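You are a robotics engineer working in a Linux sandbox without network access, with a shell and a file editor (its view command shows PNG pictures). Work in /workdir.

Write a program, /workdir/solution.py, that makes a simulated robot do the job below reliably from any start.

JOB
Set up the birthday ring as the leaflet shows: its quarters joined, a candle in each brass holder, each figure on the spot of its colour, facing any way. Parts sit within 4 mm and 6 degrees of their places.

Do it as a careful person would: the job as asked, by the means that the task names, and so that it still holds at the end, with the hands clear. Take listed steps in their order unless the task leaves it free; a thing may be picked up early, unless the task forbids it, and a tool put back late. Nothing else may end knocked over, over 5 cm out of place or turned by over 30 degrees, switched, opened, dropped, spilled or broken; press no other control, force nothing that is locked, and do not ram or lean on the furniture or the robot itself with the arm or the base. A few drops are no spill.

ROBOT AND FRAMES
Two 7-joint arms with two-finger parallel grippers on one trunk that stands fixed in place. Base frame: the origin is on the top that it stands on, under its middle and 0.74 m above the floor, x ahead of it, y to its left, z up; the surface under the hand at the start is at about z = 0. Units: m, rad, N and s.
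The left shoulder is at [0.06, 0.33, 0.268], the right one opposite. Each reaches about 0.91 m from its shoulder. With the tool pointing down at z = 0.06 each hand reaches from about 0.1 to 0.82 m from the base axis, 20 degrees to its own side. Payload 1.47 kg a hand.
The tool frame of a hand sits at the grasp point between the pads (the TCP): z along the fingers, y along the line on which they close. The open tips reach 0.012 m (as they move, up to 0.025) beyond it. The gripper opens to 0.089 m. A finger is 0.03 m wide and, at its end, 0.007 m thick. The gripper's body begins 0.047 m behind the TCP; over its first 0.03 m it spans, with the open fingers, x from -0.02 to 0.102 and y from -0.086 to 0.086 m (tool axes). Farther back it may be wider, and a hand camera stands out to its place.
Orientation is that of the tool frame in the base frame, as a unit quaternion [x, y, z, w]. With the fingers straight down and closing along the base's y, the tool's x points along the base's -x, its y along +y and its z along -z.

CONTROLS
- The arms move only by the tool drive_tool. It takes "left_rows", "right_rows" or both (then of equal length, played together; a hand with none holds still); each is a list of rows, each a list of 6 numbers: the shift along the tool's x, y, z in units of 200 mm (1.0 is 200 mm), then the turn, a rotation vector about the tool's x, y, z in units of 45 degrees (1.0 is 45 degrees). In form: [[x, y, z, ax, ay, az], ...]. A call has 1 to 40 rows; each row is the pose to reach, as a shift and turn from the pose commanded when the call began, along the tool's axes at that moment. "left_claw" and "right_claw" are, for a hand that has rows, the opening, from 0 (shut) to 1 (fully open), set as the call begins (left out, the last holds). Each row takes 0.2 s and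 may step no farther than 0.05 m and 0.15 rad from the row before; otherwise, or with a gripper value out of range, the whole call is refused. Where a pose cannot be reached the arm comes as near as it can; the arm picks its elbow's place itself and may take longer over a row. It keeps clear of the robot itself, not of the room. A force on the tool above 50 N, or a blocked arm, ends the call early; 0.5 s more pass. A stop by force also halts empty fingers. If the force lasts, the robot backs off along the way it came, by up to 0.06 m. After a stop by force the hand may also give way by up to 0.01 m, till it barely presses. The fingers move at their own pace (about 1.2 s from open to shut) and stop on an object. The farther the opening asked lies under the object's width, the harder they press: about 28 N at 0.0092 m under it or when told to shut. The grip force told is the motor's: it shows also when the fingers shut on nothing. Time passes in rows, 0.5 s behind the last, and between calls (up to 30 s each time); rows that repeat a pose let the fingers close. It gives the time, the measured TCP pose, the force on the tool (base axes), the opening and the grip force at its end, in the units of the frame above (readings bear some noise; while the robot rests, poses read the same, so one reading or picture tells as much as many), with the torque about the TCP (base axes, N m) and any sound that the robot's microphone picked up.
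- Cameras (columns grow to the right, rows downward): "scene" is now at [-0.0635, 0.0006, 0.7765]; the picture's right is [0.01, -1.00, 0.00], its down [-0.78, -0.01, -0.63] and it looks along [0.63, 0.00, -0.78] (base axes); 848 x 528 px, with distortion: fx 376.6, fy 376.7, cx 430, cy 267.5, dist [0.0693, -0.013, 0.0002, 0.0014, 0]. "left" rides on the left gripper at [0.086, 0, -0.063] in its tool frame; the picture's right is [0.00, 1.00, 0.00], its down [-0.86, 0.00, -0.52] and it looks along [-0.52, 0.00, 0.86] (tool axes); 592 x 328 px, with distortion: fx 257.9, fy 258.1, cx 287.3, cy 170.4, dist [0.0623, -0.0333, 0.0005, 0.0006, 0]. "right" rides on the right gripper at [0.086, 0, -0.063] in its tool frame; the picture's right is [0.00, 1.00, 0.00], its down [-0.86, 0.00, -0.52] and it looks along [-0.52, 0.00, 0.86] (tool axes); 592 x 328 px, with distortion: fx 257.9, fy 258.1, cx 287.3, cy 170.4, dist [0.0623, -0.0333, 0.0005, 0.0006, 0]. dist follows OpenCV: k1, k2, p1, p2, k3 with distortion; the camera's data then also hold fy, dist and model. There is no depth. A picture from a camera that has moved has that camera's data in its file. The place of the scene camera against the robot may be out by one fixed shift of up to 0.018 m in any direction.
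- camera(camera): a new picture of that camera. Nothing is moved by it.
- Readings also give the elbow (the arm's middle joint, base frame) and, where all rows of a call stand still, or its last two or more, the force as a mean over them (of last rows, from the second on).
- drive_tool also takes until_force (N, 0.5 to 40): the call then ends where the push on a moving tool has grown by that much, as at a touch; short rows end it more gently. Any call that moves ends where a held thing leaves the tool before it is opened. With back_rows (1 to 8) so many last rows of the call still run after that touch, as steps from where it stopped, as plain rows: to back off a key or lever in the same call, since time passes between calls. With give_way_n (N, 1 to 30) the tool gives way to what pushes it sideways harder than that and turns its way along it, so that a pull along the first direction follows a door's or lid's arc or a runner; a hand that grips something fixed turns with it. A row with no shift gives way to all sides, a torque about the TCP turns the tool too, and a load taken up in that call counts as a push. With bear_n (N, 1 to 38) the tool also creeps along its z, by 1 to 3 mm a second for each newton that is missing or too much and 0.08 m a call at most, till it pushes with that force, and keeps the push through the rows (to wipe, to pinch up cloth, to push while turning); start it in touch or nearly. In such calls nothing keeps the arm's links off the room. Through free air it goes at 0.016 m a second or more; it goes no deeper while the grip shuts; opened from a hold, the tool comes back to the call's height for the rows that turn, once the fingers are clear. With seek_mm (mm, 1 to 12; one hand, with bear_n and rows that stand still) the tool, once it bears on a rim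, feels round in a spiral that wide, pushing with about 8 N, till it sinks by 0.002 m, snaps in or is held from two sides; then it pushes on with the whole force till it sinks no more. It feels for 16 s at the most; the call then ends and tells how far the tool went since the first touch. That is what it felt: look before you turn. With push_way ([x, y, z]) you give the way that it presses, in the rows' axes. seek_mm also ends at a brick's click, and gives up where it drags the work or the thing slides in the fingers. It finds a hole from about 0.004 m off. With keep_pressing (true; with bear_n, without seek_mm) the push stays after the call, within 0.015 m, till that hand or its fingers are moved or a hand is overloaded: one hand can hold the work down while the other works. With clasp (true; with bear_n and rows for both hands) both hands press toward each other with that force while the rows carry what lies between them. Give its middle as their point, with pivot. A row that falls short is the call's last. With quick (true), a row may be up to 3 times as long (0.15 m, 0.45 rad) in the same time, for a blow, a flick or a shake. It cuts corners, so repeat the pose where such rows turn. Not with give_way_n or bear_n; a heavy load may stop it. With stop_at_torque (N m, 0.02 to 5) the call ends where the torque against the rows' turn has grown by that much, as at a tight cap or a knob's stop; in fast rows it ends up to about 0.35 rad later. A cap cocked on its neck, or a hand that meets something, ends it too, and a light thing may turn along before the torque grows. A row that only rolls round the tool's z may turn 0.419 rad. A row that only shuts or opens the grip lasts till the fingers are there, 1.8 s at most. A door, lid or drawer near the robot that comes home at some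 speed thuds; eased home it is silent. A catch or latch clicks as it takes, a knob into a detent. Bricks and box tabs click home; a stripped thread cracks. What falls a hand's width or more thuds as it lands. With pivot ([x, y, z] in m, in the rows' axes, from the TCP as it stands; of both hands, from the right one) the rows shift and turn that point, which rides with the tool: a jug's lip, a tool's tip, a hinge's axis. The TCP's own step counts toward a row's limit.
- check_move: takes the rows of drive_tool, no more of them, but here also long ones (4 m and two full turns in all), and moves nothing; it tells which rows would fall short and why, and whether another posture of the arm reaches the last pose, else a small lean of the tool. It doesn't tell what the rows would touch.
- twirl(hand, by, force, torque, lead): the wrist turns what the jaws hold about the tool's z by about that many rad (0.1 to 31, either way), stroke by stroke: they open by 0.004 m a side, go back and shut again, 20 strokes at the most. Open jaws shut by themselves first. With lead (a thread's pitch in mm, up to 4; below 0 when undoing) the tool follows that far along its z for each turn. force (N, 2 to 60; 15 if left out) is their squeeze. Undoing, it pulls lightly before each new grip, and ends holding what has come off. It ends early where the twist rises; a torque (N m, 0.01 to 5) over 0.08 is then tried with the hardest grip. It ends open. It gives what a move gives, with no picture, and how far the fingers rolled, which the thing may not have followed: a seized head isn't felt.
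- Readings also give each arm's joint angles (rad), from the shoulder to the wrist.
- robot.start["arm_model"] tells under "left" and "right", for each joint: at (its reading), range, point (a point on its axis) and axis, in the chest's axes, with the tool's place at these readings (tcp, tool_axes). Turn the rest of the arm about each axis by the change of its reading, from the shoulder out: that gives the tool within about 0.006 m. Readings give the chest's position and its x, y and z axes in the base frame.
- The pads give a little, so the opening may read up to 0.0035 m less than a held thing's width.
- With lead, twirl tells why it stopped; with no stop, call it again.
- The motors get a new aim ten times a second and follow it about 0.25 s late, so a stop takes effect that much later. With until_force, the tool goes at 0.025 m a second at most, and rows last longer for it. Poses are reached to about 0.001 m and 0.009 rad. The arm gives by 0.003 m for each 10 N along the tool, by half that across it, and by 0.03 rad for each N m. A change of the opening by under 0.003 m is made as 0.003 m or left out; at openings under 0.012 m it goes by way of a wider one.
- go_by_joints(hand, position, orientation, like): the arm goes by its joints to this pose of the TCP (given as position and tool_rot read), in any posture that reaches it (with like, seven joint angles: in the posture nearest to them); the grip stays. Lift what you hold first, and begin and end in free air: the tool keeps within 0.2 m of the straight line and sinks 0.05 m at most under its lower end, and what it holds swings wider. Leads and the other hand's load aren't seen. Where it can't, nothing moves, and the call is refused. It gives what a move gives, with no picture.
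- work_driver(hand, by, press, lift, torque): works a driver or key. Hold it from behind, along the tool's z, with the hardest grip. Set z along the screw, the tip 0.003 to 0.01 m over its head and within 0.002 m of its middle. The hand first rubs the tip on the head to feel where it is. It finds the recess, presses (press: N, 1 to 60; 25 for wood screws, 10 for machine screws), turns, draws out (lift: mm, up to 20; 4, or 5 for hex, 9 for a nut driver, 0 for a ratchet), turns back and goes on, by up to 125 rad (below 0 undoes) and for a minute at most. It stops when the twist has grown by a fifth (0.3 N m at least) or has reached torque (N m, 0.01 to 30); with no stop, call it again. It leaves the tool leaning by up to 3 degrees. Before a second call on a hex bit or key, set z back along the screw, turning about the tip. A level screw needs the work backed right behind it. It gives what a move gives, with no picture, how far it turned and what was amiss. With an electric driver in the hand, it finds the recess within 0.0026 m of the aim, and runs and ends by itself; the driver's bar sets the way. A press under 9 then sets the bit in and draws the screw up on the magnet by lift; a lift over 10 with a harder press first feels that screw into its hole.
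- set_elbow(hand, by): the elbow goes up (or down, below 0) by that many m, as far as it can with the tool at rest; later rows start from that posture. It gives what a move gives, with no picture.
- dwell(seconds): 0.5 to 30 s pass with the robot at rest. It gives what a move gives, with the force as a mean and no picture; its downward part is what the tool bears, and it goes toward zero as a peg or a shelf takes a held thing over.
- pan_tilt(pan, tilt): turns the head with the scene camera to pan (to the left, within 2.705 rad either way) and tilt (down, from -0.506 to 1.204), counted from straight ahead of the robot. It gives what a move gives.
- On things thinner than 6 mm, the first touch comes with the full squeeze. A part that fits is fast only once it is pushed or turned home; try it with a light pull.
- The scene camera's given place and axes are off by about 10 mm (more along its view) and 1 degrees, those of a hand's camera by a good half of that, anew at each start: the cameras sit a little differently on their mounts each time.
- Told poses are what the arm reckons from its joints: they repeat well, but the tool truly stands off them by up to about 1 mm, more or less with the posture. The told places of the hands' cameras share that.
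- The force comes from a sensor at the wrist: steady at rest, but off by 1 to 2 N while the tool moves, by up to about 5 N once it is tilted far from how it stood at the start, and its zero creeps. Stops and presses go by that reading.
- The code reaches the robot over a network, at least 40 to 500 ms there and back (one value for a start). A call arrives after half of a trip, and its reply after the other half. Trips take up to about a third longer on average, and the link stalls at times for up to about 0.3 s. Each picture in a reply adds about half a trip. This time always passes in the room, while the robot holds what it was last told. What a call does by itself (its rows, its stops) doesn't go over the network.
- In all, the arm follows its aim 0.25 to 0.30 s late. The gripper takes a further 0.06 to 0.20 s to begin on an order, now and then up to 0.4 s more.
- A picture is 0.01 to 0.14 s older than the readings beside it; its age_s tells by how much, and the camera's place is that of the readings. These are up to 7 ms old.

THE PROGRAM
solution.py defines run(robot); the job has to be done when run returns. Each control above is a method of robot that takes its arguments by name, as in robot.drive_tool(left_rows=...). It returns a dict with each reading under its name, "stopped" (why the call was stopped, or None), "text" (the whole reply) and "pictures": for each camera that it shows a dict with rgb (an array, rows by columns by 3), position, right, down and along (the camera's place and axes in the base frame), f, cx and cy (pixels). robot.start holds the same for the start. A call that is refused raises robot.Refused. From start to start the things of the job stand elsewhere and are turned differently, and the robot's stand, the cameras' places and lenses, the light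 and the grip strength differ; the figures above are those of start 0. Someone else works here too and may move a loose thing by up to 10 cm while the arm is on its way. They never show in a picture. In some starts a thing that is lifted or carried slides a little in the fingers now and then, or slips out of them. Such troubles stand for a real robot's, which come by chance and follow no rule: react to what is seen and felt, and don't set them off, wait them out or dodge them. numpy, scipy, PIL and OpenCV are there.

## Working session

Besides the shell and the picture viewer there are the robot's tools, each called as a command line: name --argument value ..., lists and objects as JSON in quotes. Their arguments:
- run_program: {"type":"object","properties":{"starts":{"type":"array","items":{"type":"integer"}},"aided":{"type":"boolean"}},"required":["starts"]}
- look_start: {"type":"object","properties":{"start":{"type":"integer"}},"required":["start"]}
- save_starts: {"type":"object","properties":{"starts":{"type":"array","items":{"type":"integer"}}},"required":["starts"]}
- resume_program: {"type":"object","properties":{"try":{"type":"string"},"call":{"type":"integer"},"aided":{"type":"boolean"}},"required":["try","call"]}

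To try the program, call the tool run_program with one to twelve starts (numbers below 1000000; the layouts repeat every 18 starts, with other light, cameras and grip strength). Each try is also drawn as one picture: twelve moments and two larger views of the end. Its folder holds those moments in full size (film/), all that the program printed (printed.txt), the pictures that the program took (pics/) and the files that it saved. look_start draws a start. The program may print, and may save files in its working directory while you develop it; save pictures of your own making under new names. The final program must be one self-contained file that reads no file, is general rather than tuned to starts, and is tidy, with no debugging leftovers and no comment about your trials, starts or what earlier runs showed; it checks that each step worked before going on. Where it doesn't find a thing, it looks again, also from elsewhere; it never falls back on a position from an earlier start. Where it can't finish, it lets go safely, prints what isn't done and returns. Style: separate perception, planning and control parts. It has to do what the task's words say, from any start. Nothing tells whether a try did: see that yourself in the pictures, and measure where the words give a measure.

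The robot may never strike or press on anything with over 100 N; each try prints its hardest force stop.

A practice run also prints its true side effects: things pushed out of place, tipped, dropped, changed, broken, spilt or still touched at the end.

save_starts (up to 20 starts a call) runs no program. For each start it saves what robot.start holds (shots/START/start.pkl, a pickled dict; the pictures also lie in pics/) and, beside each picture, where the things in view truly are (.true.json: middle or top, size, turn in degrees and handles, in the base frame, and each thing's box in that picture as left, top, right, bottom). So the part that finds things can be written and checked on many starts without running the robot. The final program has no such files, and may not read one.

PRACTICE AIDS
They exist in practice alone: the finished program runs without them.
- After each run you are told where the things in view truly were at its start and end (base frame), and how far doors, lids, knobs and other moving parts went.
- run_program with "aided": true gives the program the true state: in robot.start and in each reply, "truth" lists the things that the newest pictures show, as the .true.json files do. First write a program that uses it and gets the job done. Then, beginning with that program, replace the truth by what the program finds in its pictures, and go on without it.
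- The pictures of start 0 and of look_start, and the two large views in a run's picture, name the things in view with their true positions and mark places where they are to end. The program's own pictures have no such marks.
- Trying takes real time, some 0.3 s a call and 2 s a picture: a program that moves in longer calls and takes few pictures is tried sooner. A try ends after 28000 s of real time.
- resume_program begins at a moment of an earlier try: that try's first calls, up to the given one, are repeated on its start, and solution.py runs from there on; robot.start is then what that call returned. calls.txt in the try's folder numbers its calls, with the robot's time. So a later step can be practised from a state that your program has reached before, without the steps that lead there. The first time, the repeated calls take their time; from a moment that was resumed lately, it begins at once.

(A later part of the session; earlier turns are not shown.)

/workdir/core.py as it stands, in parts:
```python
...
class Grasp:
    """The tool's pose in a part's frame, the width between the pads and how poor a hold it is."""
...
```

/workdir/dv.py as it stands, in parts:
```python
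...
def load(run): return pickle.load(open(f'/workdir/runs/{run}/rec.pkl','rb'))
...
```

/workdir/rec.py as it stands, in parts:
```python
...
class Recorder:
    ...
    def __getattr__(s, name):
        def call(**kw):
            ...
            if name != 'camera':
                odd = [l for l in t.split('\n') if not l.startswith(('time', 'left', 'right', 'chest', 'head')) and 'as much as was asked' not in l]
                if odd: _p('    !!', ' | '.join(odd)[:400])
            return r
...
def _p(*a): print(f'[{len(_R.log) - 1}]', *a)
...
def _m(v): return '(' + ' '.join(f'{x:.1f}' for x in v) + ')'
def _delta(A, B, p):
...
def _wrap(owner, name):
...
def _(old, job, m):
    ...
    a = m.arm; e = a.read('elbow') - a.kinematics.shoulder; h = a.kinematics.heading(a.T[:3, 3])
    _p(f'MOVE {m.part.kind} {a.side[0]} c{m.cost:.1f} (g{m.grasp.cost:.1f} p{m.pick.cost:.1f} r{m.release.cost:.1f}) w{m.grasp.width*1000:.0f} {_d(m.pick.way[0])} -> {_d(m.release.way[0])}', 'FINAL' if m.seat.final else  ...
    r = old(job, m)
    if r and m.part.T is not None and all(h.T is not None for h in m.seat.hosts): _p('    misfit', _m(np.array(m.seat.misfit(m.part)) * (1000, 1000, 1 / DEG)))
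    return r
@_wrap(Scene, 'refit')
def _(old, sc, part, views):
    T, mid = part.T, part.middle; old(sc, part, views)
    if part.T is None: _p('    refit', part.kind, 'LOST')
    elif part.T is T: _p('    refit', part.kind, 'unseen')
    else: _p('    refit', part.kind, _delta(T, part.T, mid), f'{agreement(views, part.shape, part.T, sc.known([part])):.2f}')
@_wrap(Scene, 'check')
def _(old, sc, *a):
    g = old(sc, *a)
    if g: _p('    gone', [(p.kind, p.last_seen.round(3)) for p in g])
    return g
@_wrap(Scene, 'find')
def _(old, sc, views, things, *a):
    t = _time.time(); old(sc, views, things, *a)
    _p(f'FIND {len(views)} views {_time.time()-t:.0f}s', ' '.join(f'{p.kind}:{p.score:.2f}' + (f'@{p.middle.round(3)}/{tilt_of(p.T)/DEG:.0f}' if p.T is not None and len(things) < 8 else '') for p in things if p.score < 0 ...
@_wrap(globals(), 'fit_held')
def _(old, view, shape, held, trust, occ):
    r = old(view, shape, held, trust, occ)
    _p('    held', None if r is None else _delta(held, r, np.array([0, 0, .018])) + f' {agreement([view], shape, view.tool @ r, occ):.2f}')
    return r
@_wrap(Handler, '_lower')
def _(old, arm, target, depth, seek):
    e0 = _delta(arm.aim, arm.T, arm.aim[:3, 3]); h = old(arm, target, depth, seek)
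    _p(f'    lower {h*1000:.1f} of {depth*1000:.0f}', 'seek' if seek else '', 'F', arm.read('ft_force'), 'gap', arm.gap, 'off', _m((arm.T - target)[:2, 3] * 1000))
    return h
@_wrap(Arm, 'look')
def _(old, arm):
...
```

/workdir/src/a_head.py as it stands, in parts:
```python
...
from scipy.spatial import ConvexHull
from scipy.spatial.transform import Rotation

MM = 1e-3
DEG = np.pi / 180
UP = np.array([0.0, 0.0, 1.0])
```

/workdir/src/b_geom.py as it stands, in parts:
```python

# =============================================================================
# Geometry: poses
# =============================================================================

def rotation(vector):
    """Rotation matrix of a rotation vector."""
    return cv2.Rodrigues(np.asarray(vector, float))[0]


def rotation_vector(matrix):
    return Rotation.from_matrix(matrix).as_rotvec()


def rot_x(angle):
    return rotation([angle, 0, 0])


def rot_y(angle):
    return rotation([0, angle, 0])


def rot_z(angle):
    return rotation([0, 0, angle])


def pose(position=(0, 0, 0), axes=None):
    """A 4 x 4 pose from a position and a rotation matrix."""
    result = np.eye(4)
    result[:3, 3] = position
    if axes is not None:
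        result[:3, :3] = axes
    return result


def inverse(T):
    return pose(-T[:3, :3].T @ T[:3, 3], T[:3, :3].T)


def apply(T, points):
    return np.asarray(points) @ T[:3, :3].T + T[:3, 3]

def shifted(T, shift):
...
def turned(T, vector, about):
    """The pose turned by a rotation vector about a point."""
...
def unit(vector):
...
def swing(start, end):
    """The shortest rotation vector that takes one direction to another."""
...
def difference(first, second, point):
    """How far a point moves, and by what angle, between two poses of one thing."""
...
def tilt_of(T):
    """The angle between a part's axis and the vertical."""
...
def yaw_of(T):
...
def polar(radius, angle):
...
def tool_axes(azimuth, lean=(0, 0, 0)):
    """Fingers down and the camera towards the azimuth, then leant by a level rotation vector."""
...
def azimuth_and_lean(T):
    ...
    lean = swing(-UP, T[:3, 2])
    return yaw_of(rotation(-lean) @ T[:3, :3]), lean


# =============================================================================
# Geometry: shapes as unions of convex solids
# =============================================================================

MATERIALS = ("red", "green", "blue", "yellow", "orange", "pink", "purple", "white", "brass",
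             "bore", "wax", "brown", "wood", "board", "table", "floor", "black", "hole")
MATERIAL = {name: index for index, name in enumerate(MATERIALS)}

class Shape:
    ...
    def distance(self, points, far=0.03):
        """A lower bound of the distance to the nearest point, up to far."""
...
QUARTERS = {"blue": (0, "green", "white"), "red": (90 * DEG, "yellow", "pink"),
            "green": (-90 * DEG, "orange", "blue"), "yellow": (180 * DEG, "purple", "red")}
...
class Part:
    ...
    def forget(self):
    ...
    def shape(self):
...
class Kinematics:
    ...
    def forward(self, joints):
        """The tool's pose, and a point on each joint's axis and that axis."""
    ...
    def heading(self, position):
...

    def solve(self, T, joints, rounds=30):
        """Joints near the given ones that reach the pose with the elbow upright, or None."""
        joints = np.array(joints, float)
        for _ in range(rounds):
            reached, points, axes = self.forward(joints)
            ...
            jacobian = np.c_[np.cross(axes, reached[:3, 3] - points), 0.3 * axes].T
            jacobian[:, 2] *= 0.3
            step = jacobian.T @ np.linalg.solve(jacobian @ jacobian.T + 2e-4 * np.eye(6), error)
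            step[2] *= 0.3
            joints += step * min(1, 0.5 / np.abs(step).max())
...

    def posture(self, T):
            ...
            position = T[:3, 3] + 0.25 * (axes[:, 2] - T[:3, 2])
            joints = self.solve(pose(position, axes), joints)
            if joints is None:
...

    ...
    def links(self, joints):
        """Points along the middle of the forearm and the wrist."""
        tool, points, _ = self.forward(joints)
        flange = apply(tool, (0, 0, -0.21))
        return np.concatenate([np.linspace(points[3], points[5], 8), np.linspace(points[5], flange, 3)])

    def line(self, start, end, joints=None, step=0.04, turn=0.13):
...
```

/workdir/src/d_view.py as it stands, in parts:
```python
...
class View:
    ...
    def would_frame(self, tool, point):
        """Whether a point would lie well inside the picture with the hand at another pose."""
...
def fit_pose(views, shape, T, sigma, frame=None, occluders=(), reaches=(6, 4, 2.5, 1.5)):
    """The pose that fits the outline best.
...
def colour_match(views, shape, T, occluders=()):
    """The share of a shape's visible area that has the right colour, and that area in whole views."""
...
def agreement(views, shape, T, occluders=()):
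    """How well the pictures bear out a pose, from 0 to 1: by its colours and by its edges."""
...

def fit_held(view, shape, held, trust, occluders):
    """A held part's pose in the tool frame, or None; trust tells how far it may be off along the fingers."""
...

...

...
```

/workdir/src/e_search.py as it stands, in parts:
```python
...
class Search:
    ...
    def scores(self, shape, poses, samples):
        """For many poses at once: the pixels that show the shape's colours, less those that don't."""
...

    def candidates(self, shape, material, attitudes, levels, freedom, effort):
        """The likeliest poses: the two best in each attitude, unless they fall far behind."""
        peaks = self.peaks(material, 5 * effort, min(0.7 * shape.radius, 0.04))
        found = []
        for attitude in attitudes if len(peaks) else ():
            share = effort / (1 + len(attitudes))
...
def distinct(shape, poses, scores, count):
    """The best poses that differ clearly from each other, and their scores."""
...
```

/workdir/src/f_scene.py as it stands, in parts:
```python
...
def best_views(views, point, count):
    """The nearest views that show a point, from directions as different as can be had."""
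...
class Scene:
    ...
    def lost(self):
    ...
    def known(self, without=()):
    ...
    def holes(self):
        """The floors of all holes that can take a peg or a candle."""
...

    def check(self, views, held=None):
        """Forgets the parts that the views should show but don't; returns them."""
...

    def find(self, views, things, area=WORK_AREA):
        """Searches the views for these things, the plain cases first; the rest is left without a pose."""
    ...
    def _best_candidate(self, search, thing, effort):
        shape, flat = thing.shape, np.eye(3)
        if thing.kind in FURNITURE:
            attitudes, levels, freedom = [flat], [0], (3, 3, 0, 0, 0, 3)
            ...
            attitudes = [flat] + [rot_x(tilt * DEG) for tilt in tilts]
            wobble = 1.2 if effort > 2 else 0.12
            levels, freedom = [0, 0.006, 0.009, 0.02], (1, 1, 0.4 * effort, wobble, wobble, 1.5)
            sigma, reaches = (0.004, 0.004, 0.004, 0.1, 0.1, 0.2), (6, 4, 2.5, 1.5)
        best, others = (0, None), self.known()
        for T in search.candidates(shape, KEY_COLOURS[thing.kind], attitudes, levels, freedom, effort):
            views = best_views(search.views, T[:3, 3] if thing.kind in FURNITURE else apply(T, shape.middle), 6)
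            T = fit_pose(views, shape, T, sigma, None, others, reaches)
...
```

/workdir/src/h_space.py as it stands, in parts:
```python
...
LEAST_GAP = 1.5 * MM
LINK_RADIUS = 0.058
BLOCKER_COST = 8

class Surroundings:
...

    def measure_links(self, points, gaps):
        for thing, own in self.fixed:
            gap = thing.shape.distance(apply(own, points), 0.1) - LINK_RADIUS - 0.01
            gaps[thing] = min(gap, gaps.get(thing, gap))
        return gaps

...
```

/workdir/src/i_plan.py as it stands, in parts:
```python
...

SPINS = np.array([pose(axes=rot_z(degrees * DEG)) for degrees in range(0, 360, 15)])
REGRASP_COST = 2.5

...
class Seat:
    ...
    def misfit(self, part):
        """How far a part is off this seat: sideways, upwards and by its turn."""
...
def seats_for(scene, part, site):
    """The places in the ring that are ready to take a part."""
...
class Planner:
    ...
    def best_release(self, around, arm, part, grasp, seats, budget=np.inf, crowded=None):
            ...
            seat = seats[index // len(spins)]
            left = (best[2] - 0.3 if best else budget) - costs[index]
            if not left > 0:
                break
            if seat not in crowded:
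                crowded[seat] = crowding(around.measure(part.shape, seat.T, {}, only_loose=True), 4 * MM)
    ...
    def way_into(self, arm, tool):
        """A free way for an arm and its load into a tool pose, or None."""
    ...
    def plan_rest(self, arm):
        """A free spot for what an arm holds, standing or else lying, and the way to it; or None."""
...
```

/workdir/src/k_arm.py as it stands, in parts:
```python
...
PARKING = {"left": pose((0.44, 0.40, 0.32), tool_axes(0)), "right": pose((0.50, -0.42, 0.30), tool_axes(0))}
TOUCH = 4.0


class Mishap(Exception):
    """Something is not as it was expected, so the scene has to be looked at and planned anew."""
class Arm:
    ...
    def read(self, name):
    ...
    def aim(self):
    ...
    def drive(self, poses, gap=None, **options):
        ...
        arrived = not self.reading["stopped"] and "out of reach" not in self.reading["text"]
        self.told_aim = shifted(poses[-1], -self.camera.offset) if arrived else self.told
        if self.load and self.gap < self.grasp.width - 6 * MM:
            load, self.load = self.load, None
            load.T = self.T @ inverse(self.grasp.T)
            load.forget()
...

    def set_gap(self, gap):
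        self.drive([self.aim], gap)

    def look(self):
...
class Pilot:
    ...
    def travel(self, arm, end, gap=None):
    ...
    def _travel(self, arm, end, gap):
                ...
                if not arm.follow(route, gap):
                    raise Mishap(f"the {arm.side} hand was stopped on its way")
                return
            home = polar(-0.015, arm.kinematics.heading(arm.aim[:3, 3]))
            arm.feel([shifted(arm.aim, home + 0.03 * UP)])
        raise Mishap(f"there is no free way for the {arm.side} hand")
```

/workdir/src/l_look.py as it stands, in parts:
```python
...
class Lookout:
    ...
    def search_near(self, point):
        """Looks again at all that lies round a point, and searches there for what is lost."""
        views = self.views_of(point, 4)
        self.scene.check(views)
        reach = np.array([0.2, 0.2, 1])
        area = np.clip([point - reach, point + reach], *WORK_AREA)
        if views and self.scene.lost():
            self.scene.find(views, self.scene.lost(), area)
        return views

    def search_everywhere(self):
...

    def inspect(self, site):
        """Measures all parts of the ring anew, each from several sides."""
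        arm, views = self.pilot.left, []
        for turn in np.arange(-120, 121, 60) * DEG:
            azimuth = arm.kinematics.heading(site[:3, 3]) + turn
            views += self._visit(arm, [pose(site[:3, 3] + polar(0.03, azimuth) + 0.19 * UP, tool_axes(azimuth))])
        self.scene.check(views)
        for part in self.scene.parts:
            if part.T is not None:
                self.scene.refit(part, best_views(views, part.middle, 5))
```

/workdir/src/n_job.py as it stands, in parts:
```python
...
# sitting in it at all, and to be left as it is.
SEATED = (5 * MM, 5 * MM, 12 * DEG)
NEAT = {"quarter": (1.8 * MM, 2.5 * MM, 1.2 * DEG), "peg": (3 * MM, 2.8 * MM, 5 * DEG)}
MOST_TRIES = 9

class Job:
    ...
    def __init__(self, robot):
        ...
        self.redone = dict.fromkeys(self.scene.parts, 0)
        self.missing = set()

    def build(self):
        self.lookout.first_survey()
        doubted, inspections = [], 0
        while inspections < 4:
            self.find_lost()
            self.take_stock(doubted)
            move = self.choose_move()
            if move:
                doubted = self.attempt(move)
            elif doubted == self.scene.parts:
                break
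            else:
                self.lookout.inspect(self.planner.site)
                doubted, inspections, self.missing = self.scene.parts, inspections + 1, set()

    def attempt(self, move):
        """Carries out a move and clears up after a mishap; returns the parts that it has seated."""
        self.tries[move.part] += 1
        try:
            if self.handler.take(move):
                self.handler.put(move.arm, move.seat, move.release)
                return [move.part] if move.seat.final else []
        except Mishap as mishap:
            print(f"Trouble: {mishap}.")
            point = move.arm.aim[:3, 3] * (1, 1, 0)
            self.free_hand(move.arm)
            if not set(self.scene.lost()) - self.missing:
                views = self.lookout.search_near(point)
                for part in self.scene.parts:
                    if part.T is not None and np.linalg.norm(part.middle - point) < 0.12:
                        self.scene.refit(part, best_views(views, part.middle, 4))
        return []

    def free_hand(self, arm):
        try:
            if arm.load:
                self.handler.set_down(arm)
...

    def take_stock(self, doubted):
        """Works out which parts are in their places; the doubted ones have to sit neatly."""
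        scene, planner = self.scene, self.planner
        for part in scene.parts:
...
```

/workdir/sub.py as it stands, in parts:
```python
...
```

View /workdir/v/a.png

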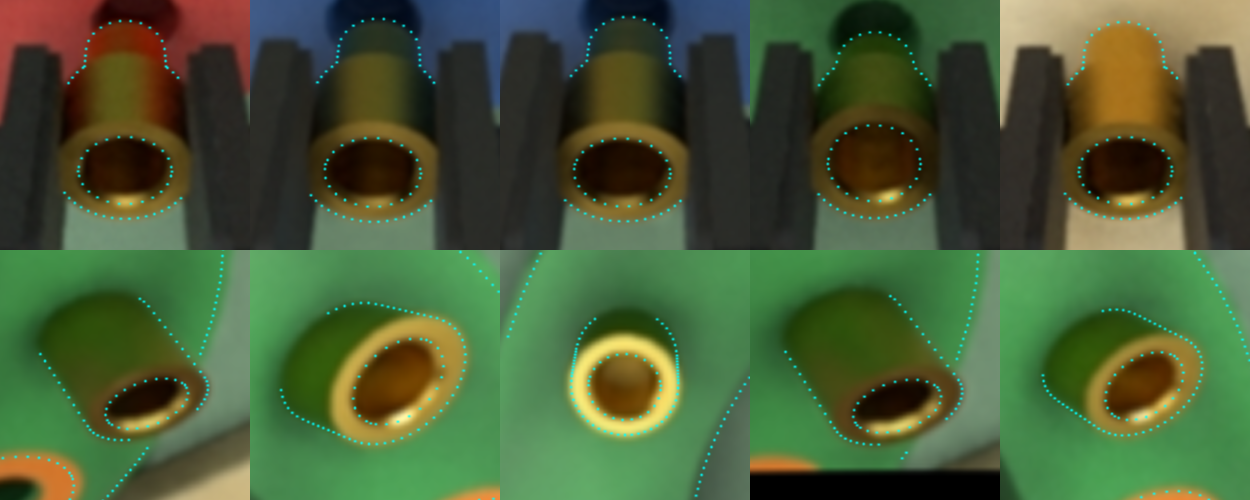

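```bash
cd /workdir && python - <<'E'
from sub import sub
# ---- perception
s=open('src/d_view.py').read()
i=s.index('def fit_held(')
s=s[:i]+'''def fit_held(view, shape, held, slack, occluders):
    """A held part's pose in the tool frame, or None.

    One picture hardly tells a shift along its line of sight, so the part is taken
    to have sunk or turned in the fingers only where it clearly is not as expected;
    slack tells how far it may have sunk.
    """
    closing = view.tool[:3, 1]
    level = unit(np.cross(closing, UP))
    pinch = pose(apply(view.tool, (0, 0, 0.018)), np.c_[level, closing, np.cross(level, closing)])

    def fit(start, sink, turn):
        T = fit_pose([view], shape, start, (1.2 * MM, 0.5 * MM, sink, 0.7 * DEG, turn, 1 * DEG),
                     pinch, occluders, (8, 5, 3, 2, 1.5))
        return agreement([view], shape, T, occluders), T

    expected = view.tool @ held
    score, T = fit(expected, 0.3 * MM, 0.8 * DEG)
    score -= 0.04 * max(0, difference(expected, T, pinch[:3, 3])[0] / MM - 2)
    if score < 0.7:
        for share, degrees in itertools.product((0, 0.4, 1), (0, -10, 10, -25, 25)):
            start = shifted(turned(expected, closing * degrees * DEG, pinch[:3, 3]), -share * slack * UP)
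            other_score, other = fit(start, 0.3 * MM + slack / 4, 5 * DEG)
            shift, turn = difference(expected, other, pinch[:3, 3])
            other_score -= 0.04 + 0.003 * (shift / MM + turn / DEG)
            if other_score > score:
                score, T = other_score, other
    return inverse(view.tool) @ T if score > 0.42 else None
'''
open('src/d_view.py','w').write(s)

sub('e_search.py','''    def candidates(self, shape, material, attitudes, levels, freedom, effort):
        """The likeliest poses: the two best in each attitude, unless they fall far behind."""
        peaks = self.peaks(material, 5 * effort, min(0.7 * shape.radius, 0.04))
        found = []
''','''    def candidates(self, shape, material, attitudes, levels, freedom, effort, holes=()):
        """The likeliest poses: the two best in holes and in each attitude, unless they fall far behind."""
        peaks = self.peaks(material, 5 * effort, min(0.7 * shape.radius, 0.04))
        found = []
        if len(holes):
            poses = np.array([shifted(spin, hole) for hole in holes for spin in SPINS[:None if shape.sidedness else 1]])
            found += zip(*distinct(shape, poses, self.scores(shape, poses, 110), 2))
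''')
sub('i_plan.py','''SPINS = np.array([pose(axes=rot_z(degrees * DEG)) for degrees in range(0, 360, 15)])
''','')
sub('b_geom.py','''    return yaw_of(rotation(-lean) @ T[:3, :3]), lean
''','''    return yaw_of(rotation(-lean) @ T[:3, :3]), lean


def righted(T):
    """The pose turned upright about its origin."""
    return turned(T, swing(T[:3, 2], UP), T[:3, 3])


SPINS = np.array([pose(axes=rot_z(degrees * DEG)) for degrees in range(0, 360, 15)])
''')
s=open('src/f_scene.py').read()
i=s.index('    def check(self'); j=s.index('    def find(self')
s=s[:i]+'''    def update(self, views, parts=(), held=None):
        """Measures the ring's quarters and these parts anew; forgets and returns what the views belie."""
        resting = [part for part in self.parts if part.T is not None and part is not held]
        for part in resting:
            near = [view for view in views if np.linalg.norm(view.T[:3, 3] - part.middle) < 0.34]
            if part in parts or (part.placed and part.kind in QUARTERS):
                self.refit(part, best_views(near, part.middle, 5) if len(near) > 1 else near, part in parts)
            else:
                share, area = colour_match(near, part.shape, part.T, self.known([part]))
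                if area > 0.35 and share < 0.42:
                    part.forget()
        return [part for part in resting if part.T is None]

    def refit(self, part, views, wanted):
        """Corrects a resting part's pose if the views show it, or forgets it if they belie it."""
        others, T = self.known([part]), part.T
        area = colour_match(views, part.shape, T, others)[1]
        if area < (0.06 if wanted else 0.4):
            return
        quarter, several = part.kind in QUARTERS, len(views) > 1
        if several:
            height, tilt = 2 * MM, (1.5 if quarter else 4) * DEG
        elif tilt_of(T) < (1.5 if quarter or part.kind == "candle" else 5) * DEG:
            T = turned(T, swing(T[:3, 2], UP), part.middle)
            height, tilt = (1.5 if quarter else 0.3) * MM, (1 if part.kind == "candle" else 0.2) * DEG
        else:
            height, tilt = 0.5 * MM, 1.5 * DEG
        sigma = 3 * MM, 3 * MM, height, tilt, tilt, (2 if quarter else 8) * DEG
        fitted = fit_pose(views, part.shape, T, sigma, None, others, (7, 4, 2.5, 1.5))
        score = agreement(views, part.shape, fitted, others)
        if quarter and score < 0.65 and area > 0.2:
            wide = fit_pose(views, part.shape, T, sigma, None, others, (28, 20, 12, 7, 4, 2.5, 1.5))
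            score, fitted = max((score, fitted), (agreement(views, part.shape, wide, others), wide),
                                key=lambda pair: pair[0])
        if score > 0.45:
            self.shift(part, fitted)
        elif area > 0.2:
            part.forget()

'''+s[j:]
open('src/f_scene.py','w').write(s)
sub('f_scene.py','''        shape, flat = thing.shape, np.eye(3)
''','''        shape, flat, holes = thing.shape, np.eye(3), ()
''')
sub('f_scene.py','''            wobble = 1.2 if effort > 2 else 0.12
''','''            holes, wobble = self.holes(), 1.2 if effort > 2 else 0.12
''')
sub('f_scene.py','attitudes, levels, freedom, effort):\n            views','attitudes, levels, freedom, effort, holes):\n            views')

# ---- kinematics and free space
sub('b_geom.py','''    def solve(self, T, joints, rounds=30):
        """Joints near the given ones that reach the pose with the elbow upright, or None."""
        joints = np.array(joints, float)
        for _ in range(rounds):''','''    def solve(self, T, joints, swivel=1.0):
        """The nearest joints that reach a pose, as the arm picks them, or None; swivel weighs the upper arm's roll."""
        joints = np.array(joints, float)
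        for _ in range(30):''')
sub('b_geom.py','jacobian[:, 2] *= 0.3','jacobian[:, 2] *= swivel')
sub('b_geom.py','step[2] *= 0.3','step[2] *= swivel')
sub('b_geom.py','joints = self.solve(pose(position, axes), joints)','joints = self.solve(pose(position, axes), joints, 0.3)')
sub('b_geom.py','''        """Points along the middle of the forearm and the wrist."""
        tool, points, _ = self.forward(joints)
        flange = apply(tool, (0, 0, -0.21))
        return np.concatenate([np.linspace(points[3], points[5], 8), np.linspace(points[5], flange, 3)])
''','''        """Points along the middle of the upper arm, and of the forearm and the wrist."""
        tool, points, _ = self.forward(joints)
        flange = apply(tool, (0, 0, -0.21))
        return np.linspace(points[1], points[3], 12), np.concatenate([
            np.linspace(points[3], points[5], 8), np.linspace(points[5], flange, 3)])
''')
sub('h_space.py','''    def measure_links(self, points, gaps):
        for thing, own in self.fixed:
            gap = thing.shape.distance(apply(own, points), 0.1) - LINK_RADIUS - 0.01
            gaps[thing] = min(gap, gaps.get(thing, gap))
''','''    def measure_links(self, links, gaps):
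        upper_arm, forearm = links
        for thing, own in self.fixed:
            gap = thing.shape.distance(apply(own, forearm), 0.1) - FOREARM_ROOM
            if thing.kind == "leaflet":
                gap = min(gap, cdist(apply(own, upper_arm), thing.shape.probes).min() - UPPER_ARM_ROOM)
            gaps[thing] = min(gap, gaps.get(thing, gap))
''')
sub('h_space.py','LINK_RADIUS = 0.058\n','FOREARM_ROOM, UPPER_ARM_ROOM = 0.068, 0.085\n')
sub('a_head.py','from scipy.spatial.transform','from scipy.spatial.distance import cdist\nfrom scipy.spatial.transform')
sub('i_plan.py','''            left = (best[2] - 0.3 if best else budget) - costs[index]
            if not left > 0:
                break
''','''            limit = best[2] - 0.3 if best else budget
            if costs[index] >= limit:
                break
            left = limit - costs[index]
''')

# ---- arm
sub('k_arm.py','''        self.told_aim = shifted(poses[-1], -self.camera.offset) if arrived else self.told
''','''        self.told_aim = shifted(poses[-1], -self.camera.offset)
        if not arrived or np.linalg.norm((self.told_aim - self.told)[:3, 3]) > 2.5 * MM:
            self.told_aim = self.told
''')
sub('k_arm.py','''    def set_gap(self, gap):
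        self.drive([self.aim], gap)
''','''    def press(self, rows, **options):
        """Lets the hand sink till it bears on something, and eases off there."""
        down = -UP @ self.aim[:3, :3]
        self.drive([self.aim] * rows, bear_n=PRESS, push_way=down.tolist(), **options)
        self.told_aim = self.told
        if not self.reading["stopped"]:
            self.told_aim = shifted(self.told, -PRESS * SAG * UP)

    def set_gap(self, gap):
        self.drive([self.T], gap)

    def straighten(self):
        """Brings the elbow back up if it has strayed to a side."""
        elbow = self.read("elbow") - self.kinematics.shoulder
        if abs(polar(1, self.kinematics.heading(self.T[:3, 3]) + np.pi / 2) @ elbow) > 0.035:
            self.reading = self.robot.set_elbow(hand=self.side, by=0.1)
''')
sub('k_arm.py','TOUCH = 4.0\n','''# The force that counts as a touch, that with which pegs are pressed, and how far the arm sags by each newton.
TOUCH, PRESS, SAG = 4.0, 5.0, 0.5 * MM
''')
sub('k_arm.py','''                    raise Mishap(f"the {arm.side} hand was stopped on its way")
                return
''','''                    raise Mishap(f"the {arm.side} hand was stopped on its way")
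                arm.straighten()
                return
''')
sub('k_arm.py','self.drive([self.T], gap)','self.drive([self.aim], gap)')

sub('l_look.py','''        views = self.views_of(point, 4)
        self.scene.check(views)
''','''        views = self.views_of(point, 4)
        self.scene.update(views, [part for part in self.scene.parts
                                  if part.T is not None and np.linalg.norm(part.middle - point) < 0.12])
''')
sub('l_look.py','''            self.scene.find(views, self.scene.lost(), area)
        return views
''','''            self.scene.find(views, self.scene.lost(), area)
''')
sub('l_look.py','''        self.scene.check(views)
        self.scene.find(views, self.scene.lost())
''','''        self.scene.update(views)
        self.scene.find(views, self.scene.lost())
''')
s=open('src/l_look.py').read()
i=s.index('    def inspect(')
s=s[:i]+'''    def inspect(self, site):
        """Measures all parts of the ring anew, each from several sides."""
        arm, views = self.pilot.right, []
        for turn in np.arange(-120, 121, 60) * DEG:
            azimuth = arm.kinematics.heading(site[:3, 3]) + turn
            views += self._visit(arm, [pose(site[:3, 3] + polar(0.03, azimuth) + 0.19 * UP, tool_axes(azimuth))])
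        self.scene.update(views, [part for part in self.scene.parts
                                  if part.T is not None and np.linalg.norm(part.middle - site[:3, 3]) < 0.16])
        if views and self.scene.lost():
            self.scene.find(views, self.scene.lost())
'''
open('src/l_look.py','w').write(s)

open('src/m_handle.py','w').write('''

# =============================================================================
# Control: taking and putting
# =============================================================================

HOVER = 6 * MM
SUNK = 4 * MM
MOST_SLIDE = 12 * MM


class Handler:
    """Carries out planned moves by sight and by touch."""

    def __init__(self, pilot, planner, scene):
        self.pilot, self.planner, self.scene = pilot, planner, scene

    def take(self, move):
        """Grips a part and lifts it; returns False if a look shows that the plan doesn't fit it."""
        arm, part, grasp, way = move.arm, move.part, move.grasp, move.pick.way
        planned, middle = part.T, part.middle
        self.pilot.travel(arm, way[-1], grasp.opening)
        level = self._outlook(arm, way, middle)
        if level < len(way) - 1 and not arm.feel([way[level]]):
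            self._retreat(arm, way)
            raise Mishap(f"something is in the way above the {part.kind}")
        self._watch(arm, [part])
        shift, turn = difference(planned, part.T, middle)
        if shift > 3 * MM or turn > 8 * DEG:
            return False
        way = [arm.aim @ inverse(arm.view.tool) @ part.T @ inverse(planned) @ T for T in way]
        if not (arm.feel([way[2], shifted(way[0], 4 * MM * UP)]) and arm.feel(way[:1], 2 * MM)):
            if arm.T[2, 3] - way[0][2, 3] > 3 * MM:
                self._retreat(arm, way)
                raise Mishap(f"the fingers met something beside the {part.kind}")
            arm.go([shifted(arm.aim, 1 * MM * UP)])
        arm.set_gap(0)
        arm.load, arm.grasp, part.placed = part, grasp, False
        if not (-4.5 * MM < arm.gap - grasp.width < 2.5 * MM and self._measure_load(arm, 0)):
            arm.load = None
            arm.set_gap(grasp.opening)
            self._retreat(arm, way)
            raise Mishap(f"the fingers did not close on the {part.kind} as they should")
        if not arm.feel([way[2], way[-1]], force=15):
            raise Mishap(f"the {part.kind} is caught")
        return True

    def put(self, arm, seat, release):
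        """Brings the held part into its seat, lets go and looks at the result."""
        part, way, slack = arm.load, release.way, MOST_SLIDE
        self.pilot.travel(arm, way[-1])
        if part.kind in QUARTERS and seat.hosts:
            self._watch(arm, seat.hosts)
        if not arm.feel([shifted(way[0], max(seat.depth + HOVER, 0.015) * UP)]):
            arm.feel([shifted(arm.aim, HOVER * UP)])
        for attempt in range(6):
            tool, way = self._hover(arm, seat, way, slack)
            height = self._lower(arm, seat, tool, attempt)
            if height < SUNK or not seat.depth:
                break
            excess = height - (seat.depth - 1 * MM)
            if 2 * MM < abs(excess) < MOST_SLIDE and (attempt == 0 or excess > 0) and part.kind not in QUARTERS:
                arm.grasp = Grasp(inverse(shifted(arm.T @ inverse(arm.grasp.T), -excess * UP)) @ arm.T, arm.grasp.width)
                height, slack = height - excess, 0
            arm.feel([shifted(arm.T, (max(seat.depth - height, 0) + HOVER / 2) * UP)], 5 * MM, 10)
        else:
            raise Mishap(f"the {part.kind} does not go in")
        sunk = arm.T @ inverse(arm.grasp.T)
        part.T, arm.load = shifted(sunk, -height * UP), None
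        arm.drive([arm.T], arm.grasp.opening)
        way = [shifted(T, arm.aim[:3, 3] - way[0][:3, 3]) for T in way]
        self._retreat(arm, way[:self._outlook(arm, way, part.middle) + 1])
        self._watch(arm, [*seat.hosts, part])

    def _hover(self, arm, seat, way, slack):
        """Brings the held part right over its seat; returns the tool's pose in the seat and the way there."""
        part = arm.load
        for _ in range(4):
            if not self._measure_load(arm, slack) and seat.final:
                raise Mishap(f"the {part.kind} does not sit in the fingers as it should")
            self._compare(arm, seat.hosts)
            goal = seat.T
            if part.kind not in QUARTERS:
                goal = pose(goal[:3, 3], rotation(swing(part.T[:3, 2], goal[:3, 2])) @ part.T[:3, :3])
            tool = goal @ arm.grasp.T
            shift, turn = difference(way[0], tool, way[0][:3, 3])
            if shift > 5 * MM or turn > 5 * DEG:
                way = self.planner.way_into(arm, tool)
                if not way:
                    raise Mishap(f"the {part.kind} has shifted too far in the fingers")
            above = shifted(arm.aim @ inverse(arm.view.tool) @ tool, (seat.depth + HOVER / 2) * UP)
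            near = np.linalg.norm((above - arm.aim)[:2, 3]) < 4 * MM and difference(above, arm.aim, UP)[1] < 4 * DEG
            if not arm.feel([shifted(above, (0 if near else HOVER / 2) * UP)], 5 * MM):
                arm.feel([shifted(arm.aim, HOVER / 2 * UP)])
            if near:
                return tool, way
        raise Mishap(f"the {part.kind} could not be brought over its place")

    @staticmethod
    def _lower(arm, seat, tool, attempt):
        """Lowers the held part as far as it goes; returns how far above its seat it then is."""
        def height():
            return arm.T[2, 3] - tool[2, 3]

        if seat.depth and arm.load.kind not in QUARTERS:
            arm.press(20, give_way_n=1)
        else:
            arm.feel([shifted(arm.aim, -(height() + 8 * MM) * UP)], 2.5 * MM)
        if seat.depth and SUNK < height() < seat.depth - 4 * MM:
            arm.press(15, give_way_n=1)
        if seat.depth and height() > SUNK and attempt % 2:
            arm.press(2, seek_mm=4)
        return height()

    def set_down(self, arm):
        """Frees the hand of its load: at a free spot if it can, otherwise where it is."""
        arm.feel([shifted(arm.aim, 0.03 * UP)], force=10)
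        plan = self.planner.plan_rest(arm)
        if plan:
            try:
                self.put(arm, *plan)
            except Mishap:
                pass
        if arm.load:
            part = arm.load
            arm.feel([pose(np.r_[arm.aim[:2, 3], 0.025], arm.aim[:3, :3])], 5 * MM)
            part.T, arm.load = arm.T @ inverse(arm.grasp.T), None
            part.forget()
            arm.set_gap(arm.grasp.opening)
            arm.feel([shifted(arm.aim, 0.08 * UP)])

    @staticmethod
    def _outlook(arm, way, point):
        """The last pose of a way from which the camera has a point well in its picture."""
        return max([index for index in range(3, len(way)) if arm.view.would_frame(way[index], point)]
                   or [len(way) - 1])

    @staticmethod
    def _retreat(arm, way):
        arm.feel([T for T in (way[2], way[-1]) if T[2, 3] > arm.aim[2, 3]] or [way[-1]], force=10)

    def _measure_load(self, arm, slack):
        """Looks at how the held part sits in the fingers; returns whether that could be made out."""
        part, view = arm.load, arm.look()
        held = fit_held(view, part.shape, inverse(arm.grasp.T), slack, self.scene.known([part]))
        if held is not None:
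            arm.grasp, part.T = Grasp(inverse(held), arm.grasp.width), view.tool @ held
        return held is not None

    def _watch(self, arm, parts):
        arm.look()
        self._compare(arm, parts)

    def _compare(self, arm, parts):
        """Measures these parts in the hand's last picture, and checks that the others are still there."""
        for part in self.scene.update([arm.view], parts, arm.load):
            if part in parts or not arm.load:
                raise Mishap(f"the {part.kind} is not where it was")
''')

s=open('src/n_job.py').read()
i=s.index('    def build(self)'); j=s.index('    def free_hand')
s=s[:i]+'''    def build(self):
        self.lookout.first_survey()
        self.take_stock()
        while self.inspections < MOST_INSPECTIONS:
            move = self.choose_move()
            if not move:
                self.inspect()
                move = self.choose_move()
                if not move:
                    break
            settled = [part for part in self.scene.parts if part.placed and part is not move.part]
            self.attempt(move)
            self.take_stock([move.part] if move.part.kind in QUARTERS else [])
            if not all(part.placed for part in settled):
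                self.inspect()

    def inspect(self):
        """Looks at the whole ring and takes stock of it afresh."""
        self.inspections, self.missing = self.inspections + 1, set()
        self.lookout.inspect(self.planner.site)
        self.take_stock(self.scene.parts)

    def attempt(self, move):
        """Carries out a move and clears up after a mishap."""
        self.tries[move.part] += 1
        try:
            if self.handler.take(move):
                self.handler.put(move.arm, move.seat, move.release)
        except Mishap as mishap:
            print(f"Trouble: {mishap}.")
            point = move.arm.aim[:3, 3] * (1, 1, 0)
            self.free_hand(move.arm)
            if not set(self.scene.lost()) - self.missing:
                self.lookout.search_near(point)

'''+s[j:]
s=s.replace('''        self.missing = set()

    def build''','''        self.missing, self.inspections = set(), 0

    def build''')
s=s.replace('MOST_TRIES = 9','MOST_TRIES, MOST_INSPECTIONS = 9, 12')
s=s.replace('NEAT = {"quarter": (1.8 * MM, 2.5 * MM, 1.2 * DEG), "peg": (3 * MM, 2.8 * MM, 5 * DEG)}','NEAT = {"quarter": (2 * MM, 3.5 * MM, 1.2 * DEG), "peg": (4 * MM, 3.5 * MM, 6 * DEG)}')
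s=s.replace('SEATED = (5 * MM, 5 * MM, 12 * DEG)','SEATED = (6 * MM, 5 * MM, 12 * DEG)')
s=s.replace('''    def take_stock(self, doubted):
        """Works out which parts are in their places; the doubted ones have to sit neatly."""
''','''    def take_stock(self, doubted=()):
        """Works out which parts are in their places; the doubted ones have to sit neatly."""
        self.find_lost()
''')
open('src/n_job.py','w').write(s)

s=open('rec.py').read()
i=s.index("    r = old(job, m)\n    if r and"); j=s.index("@_wrap(Scene, 'find')")
s=s[:i]+'''    old(job, m)
    if m.seat.final and m.part.T is not None and all(h.T is not None for h in m.seat.hosts): _p('    misfit', _m(np.array(m.seat.misfit(m.part)) * (1000, 1000, 1 / DEG)))
@_wrap(Scene, 'refit')
def _(old, sc, part, views, wanted):
    T, mid = part.T, part.middle; old(sc, part, views, wanted)
    if part.T is None: _p('    refit', part.kind, 'LOST')
    elif part.T is T: wanted and _p('    refit', part.kind, 'unseen')
    elif wanted or difference(T, part.T, mid)[0] > 0.002: _p('    refit', part.kind, _delta(T, part.T, mid), f'{agreement(views, part.shape, part.T, sc.known([part])):.2f}')
@_wrap(Scene, 'update')
def _(old, sc, *a):
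    g = old(sc, *a)
    if g: _p('    gone', [(p.kind, p.last_seen.round(3)) for p in g])
    return g
@_wrap(Arm, 'straighten')
def _(old, a):
    def off(): e = a.read('elbow') - a.kinematics.shoulder; h = a.kinematics.heading(a.T[:3, 3]); return 1000 * (e[1] * np.cos(h) - e[0] * np.sin(h))
    o, t, T = off(), a.reading['time_s'], a.T; old(a)
    if a.reading['time_s'] > t: _p(f'    elbow {o:.0f} -> {off():.0f} {a.reading["time_s"] - t:.1f}s', _delta(T, a.T, T[:3, 3]))
@_wrap(Arm, 'press')
def _(old, a, rows, **k):
    T = a.T; old(a, rows, **k); _p('    press', *k, _m((a.T - T)[:3, 3] @ np.c_[T[:3, 0], T[:3, 1], UP] * 1000), f'{difference(T, a.T, UP)[1]/DEG:.1f}deg F{_m(a.read("ft_force"))}')
@_wrap(Job, 'inspect')
def _(old, job):
    _p('INSPECT'); old(job); sc = job.scene
    _p('    ring', ' '.join(p.kind[:4] + _m(min((np.array(s.misfit(p)) * (1000, 1000, 1 / DEG) for s in seats_for(sc, p, job.planner.site)), key=lambda m: m[0], default=())) for p in sc.parts if p.T is not None and p.placed))
'''+s[j:]
i=s.index("@_wrap(Handler, '_lower')"); j=s.index("@_wrap(Arm, 'look')")
s=s[:i]+'''@_wrap(Handler, '_lower')
def _(old, arm, seat, tool, attempt):
    h = old(arm, seat, tool, attempt)
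    _p(f'    lower {h*1000:.1f} of {seat.depth*1000:.0f} gap {arm.gap} off', _m((arm.T - tool)[:3, 3] @ tool[:3, :2] * 1000))
    return h
'''+s[j:]
s=s.replace("""odd = [l for l in t.split('\\n') if not l.startswith(('time', 'left', 'right', 'chest', 'head')) and 'as much as was asked' not in l]""","""odd = [l for l in t.split('\\n') if not l.startswith(('time', 'left', 'right', 'chest', 'head')) and 'as much as was asked' not in l and 'since the first touch' not in l]""")
s=s.replace("""f'elbow {1000*(e[1]*np.cos(h)-e[0]*np.sin(h)):.0f} t={a.reading["time_s"]:.0f}')""","""f't={max(x.reading["time_s"] for x in job.pilot.arms):.0f}')""")
open('rec.py','w').write(s)
E
python build.py rec.py && python -c "import solution" && bash t_all.sh
```

```text
0 20s leafl:0.67     []
1 20s leafl:0.65 light:0.69     []
2 18s leafl:0.64     []
3 23s leafl:0.68 light:0.70     []
4 27s leafl:0.63 b:0.70 boat:0.73 light:0.63     []
5 19s leafl:0.62 light:0.73     []
6 18s leafl:0.64     []
7 22s leafl:0.66 light:0.68     []
8 25s leafl:0.70 light:0.70     []
9 22s leafl:0.68 light:0.72     ['holder [-3.1 -1.2  1.1] tilt 171/0 (0.75)']
10 20s light:0.73     []
11 20s     []
12 23s light:0.71     []
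13 25s leafl:0.29     []
14 19s leafl:0.67     []
15 20s leafl:0.69 light:0.73     []
16 21s leafl:0.65 light:0.72     []
17 23s leafl:0.62     []
```

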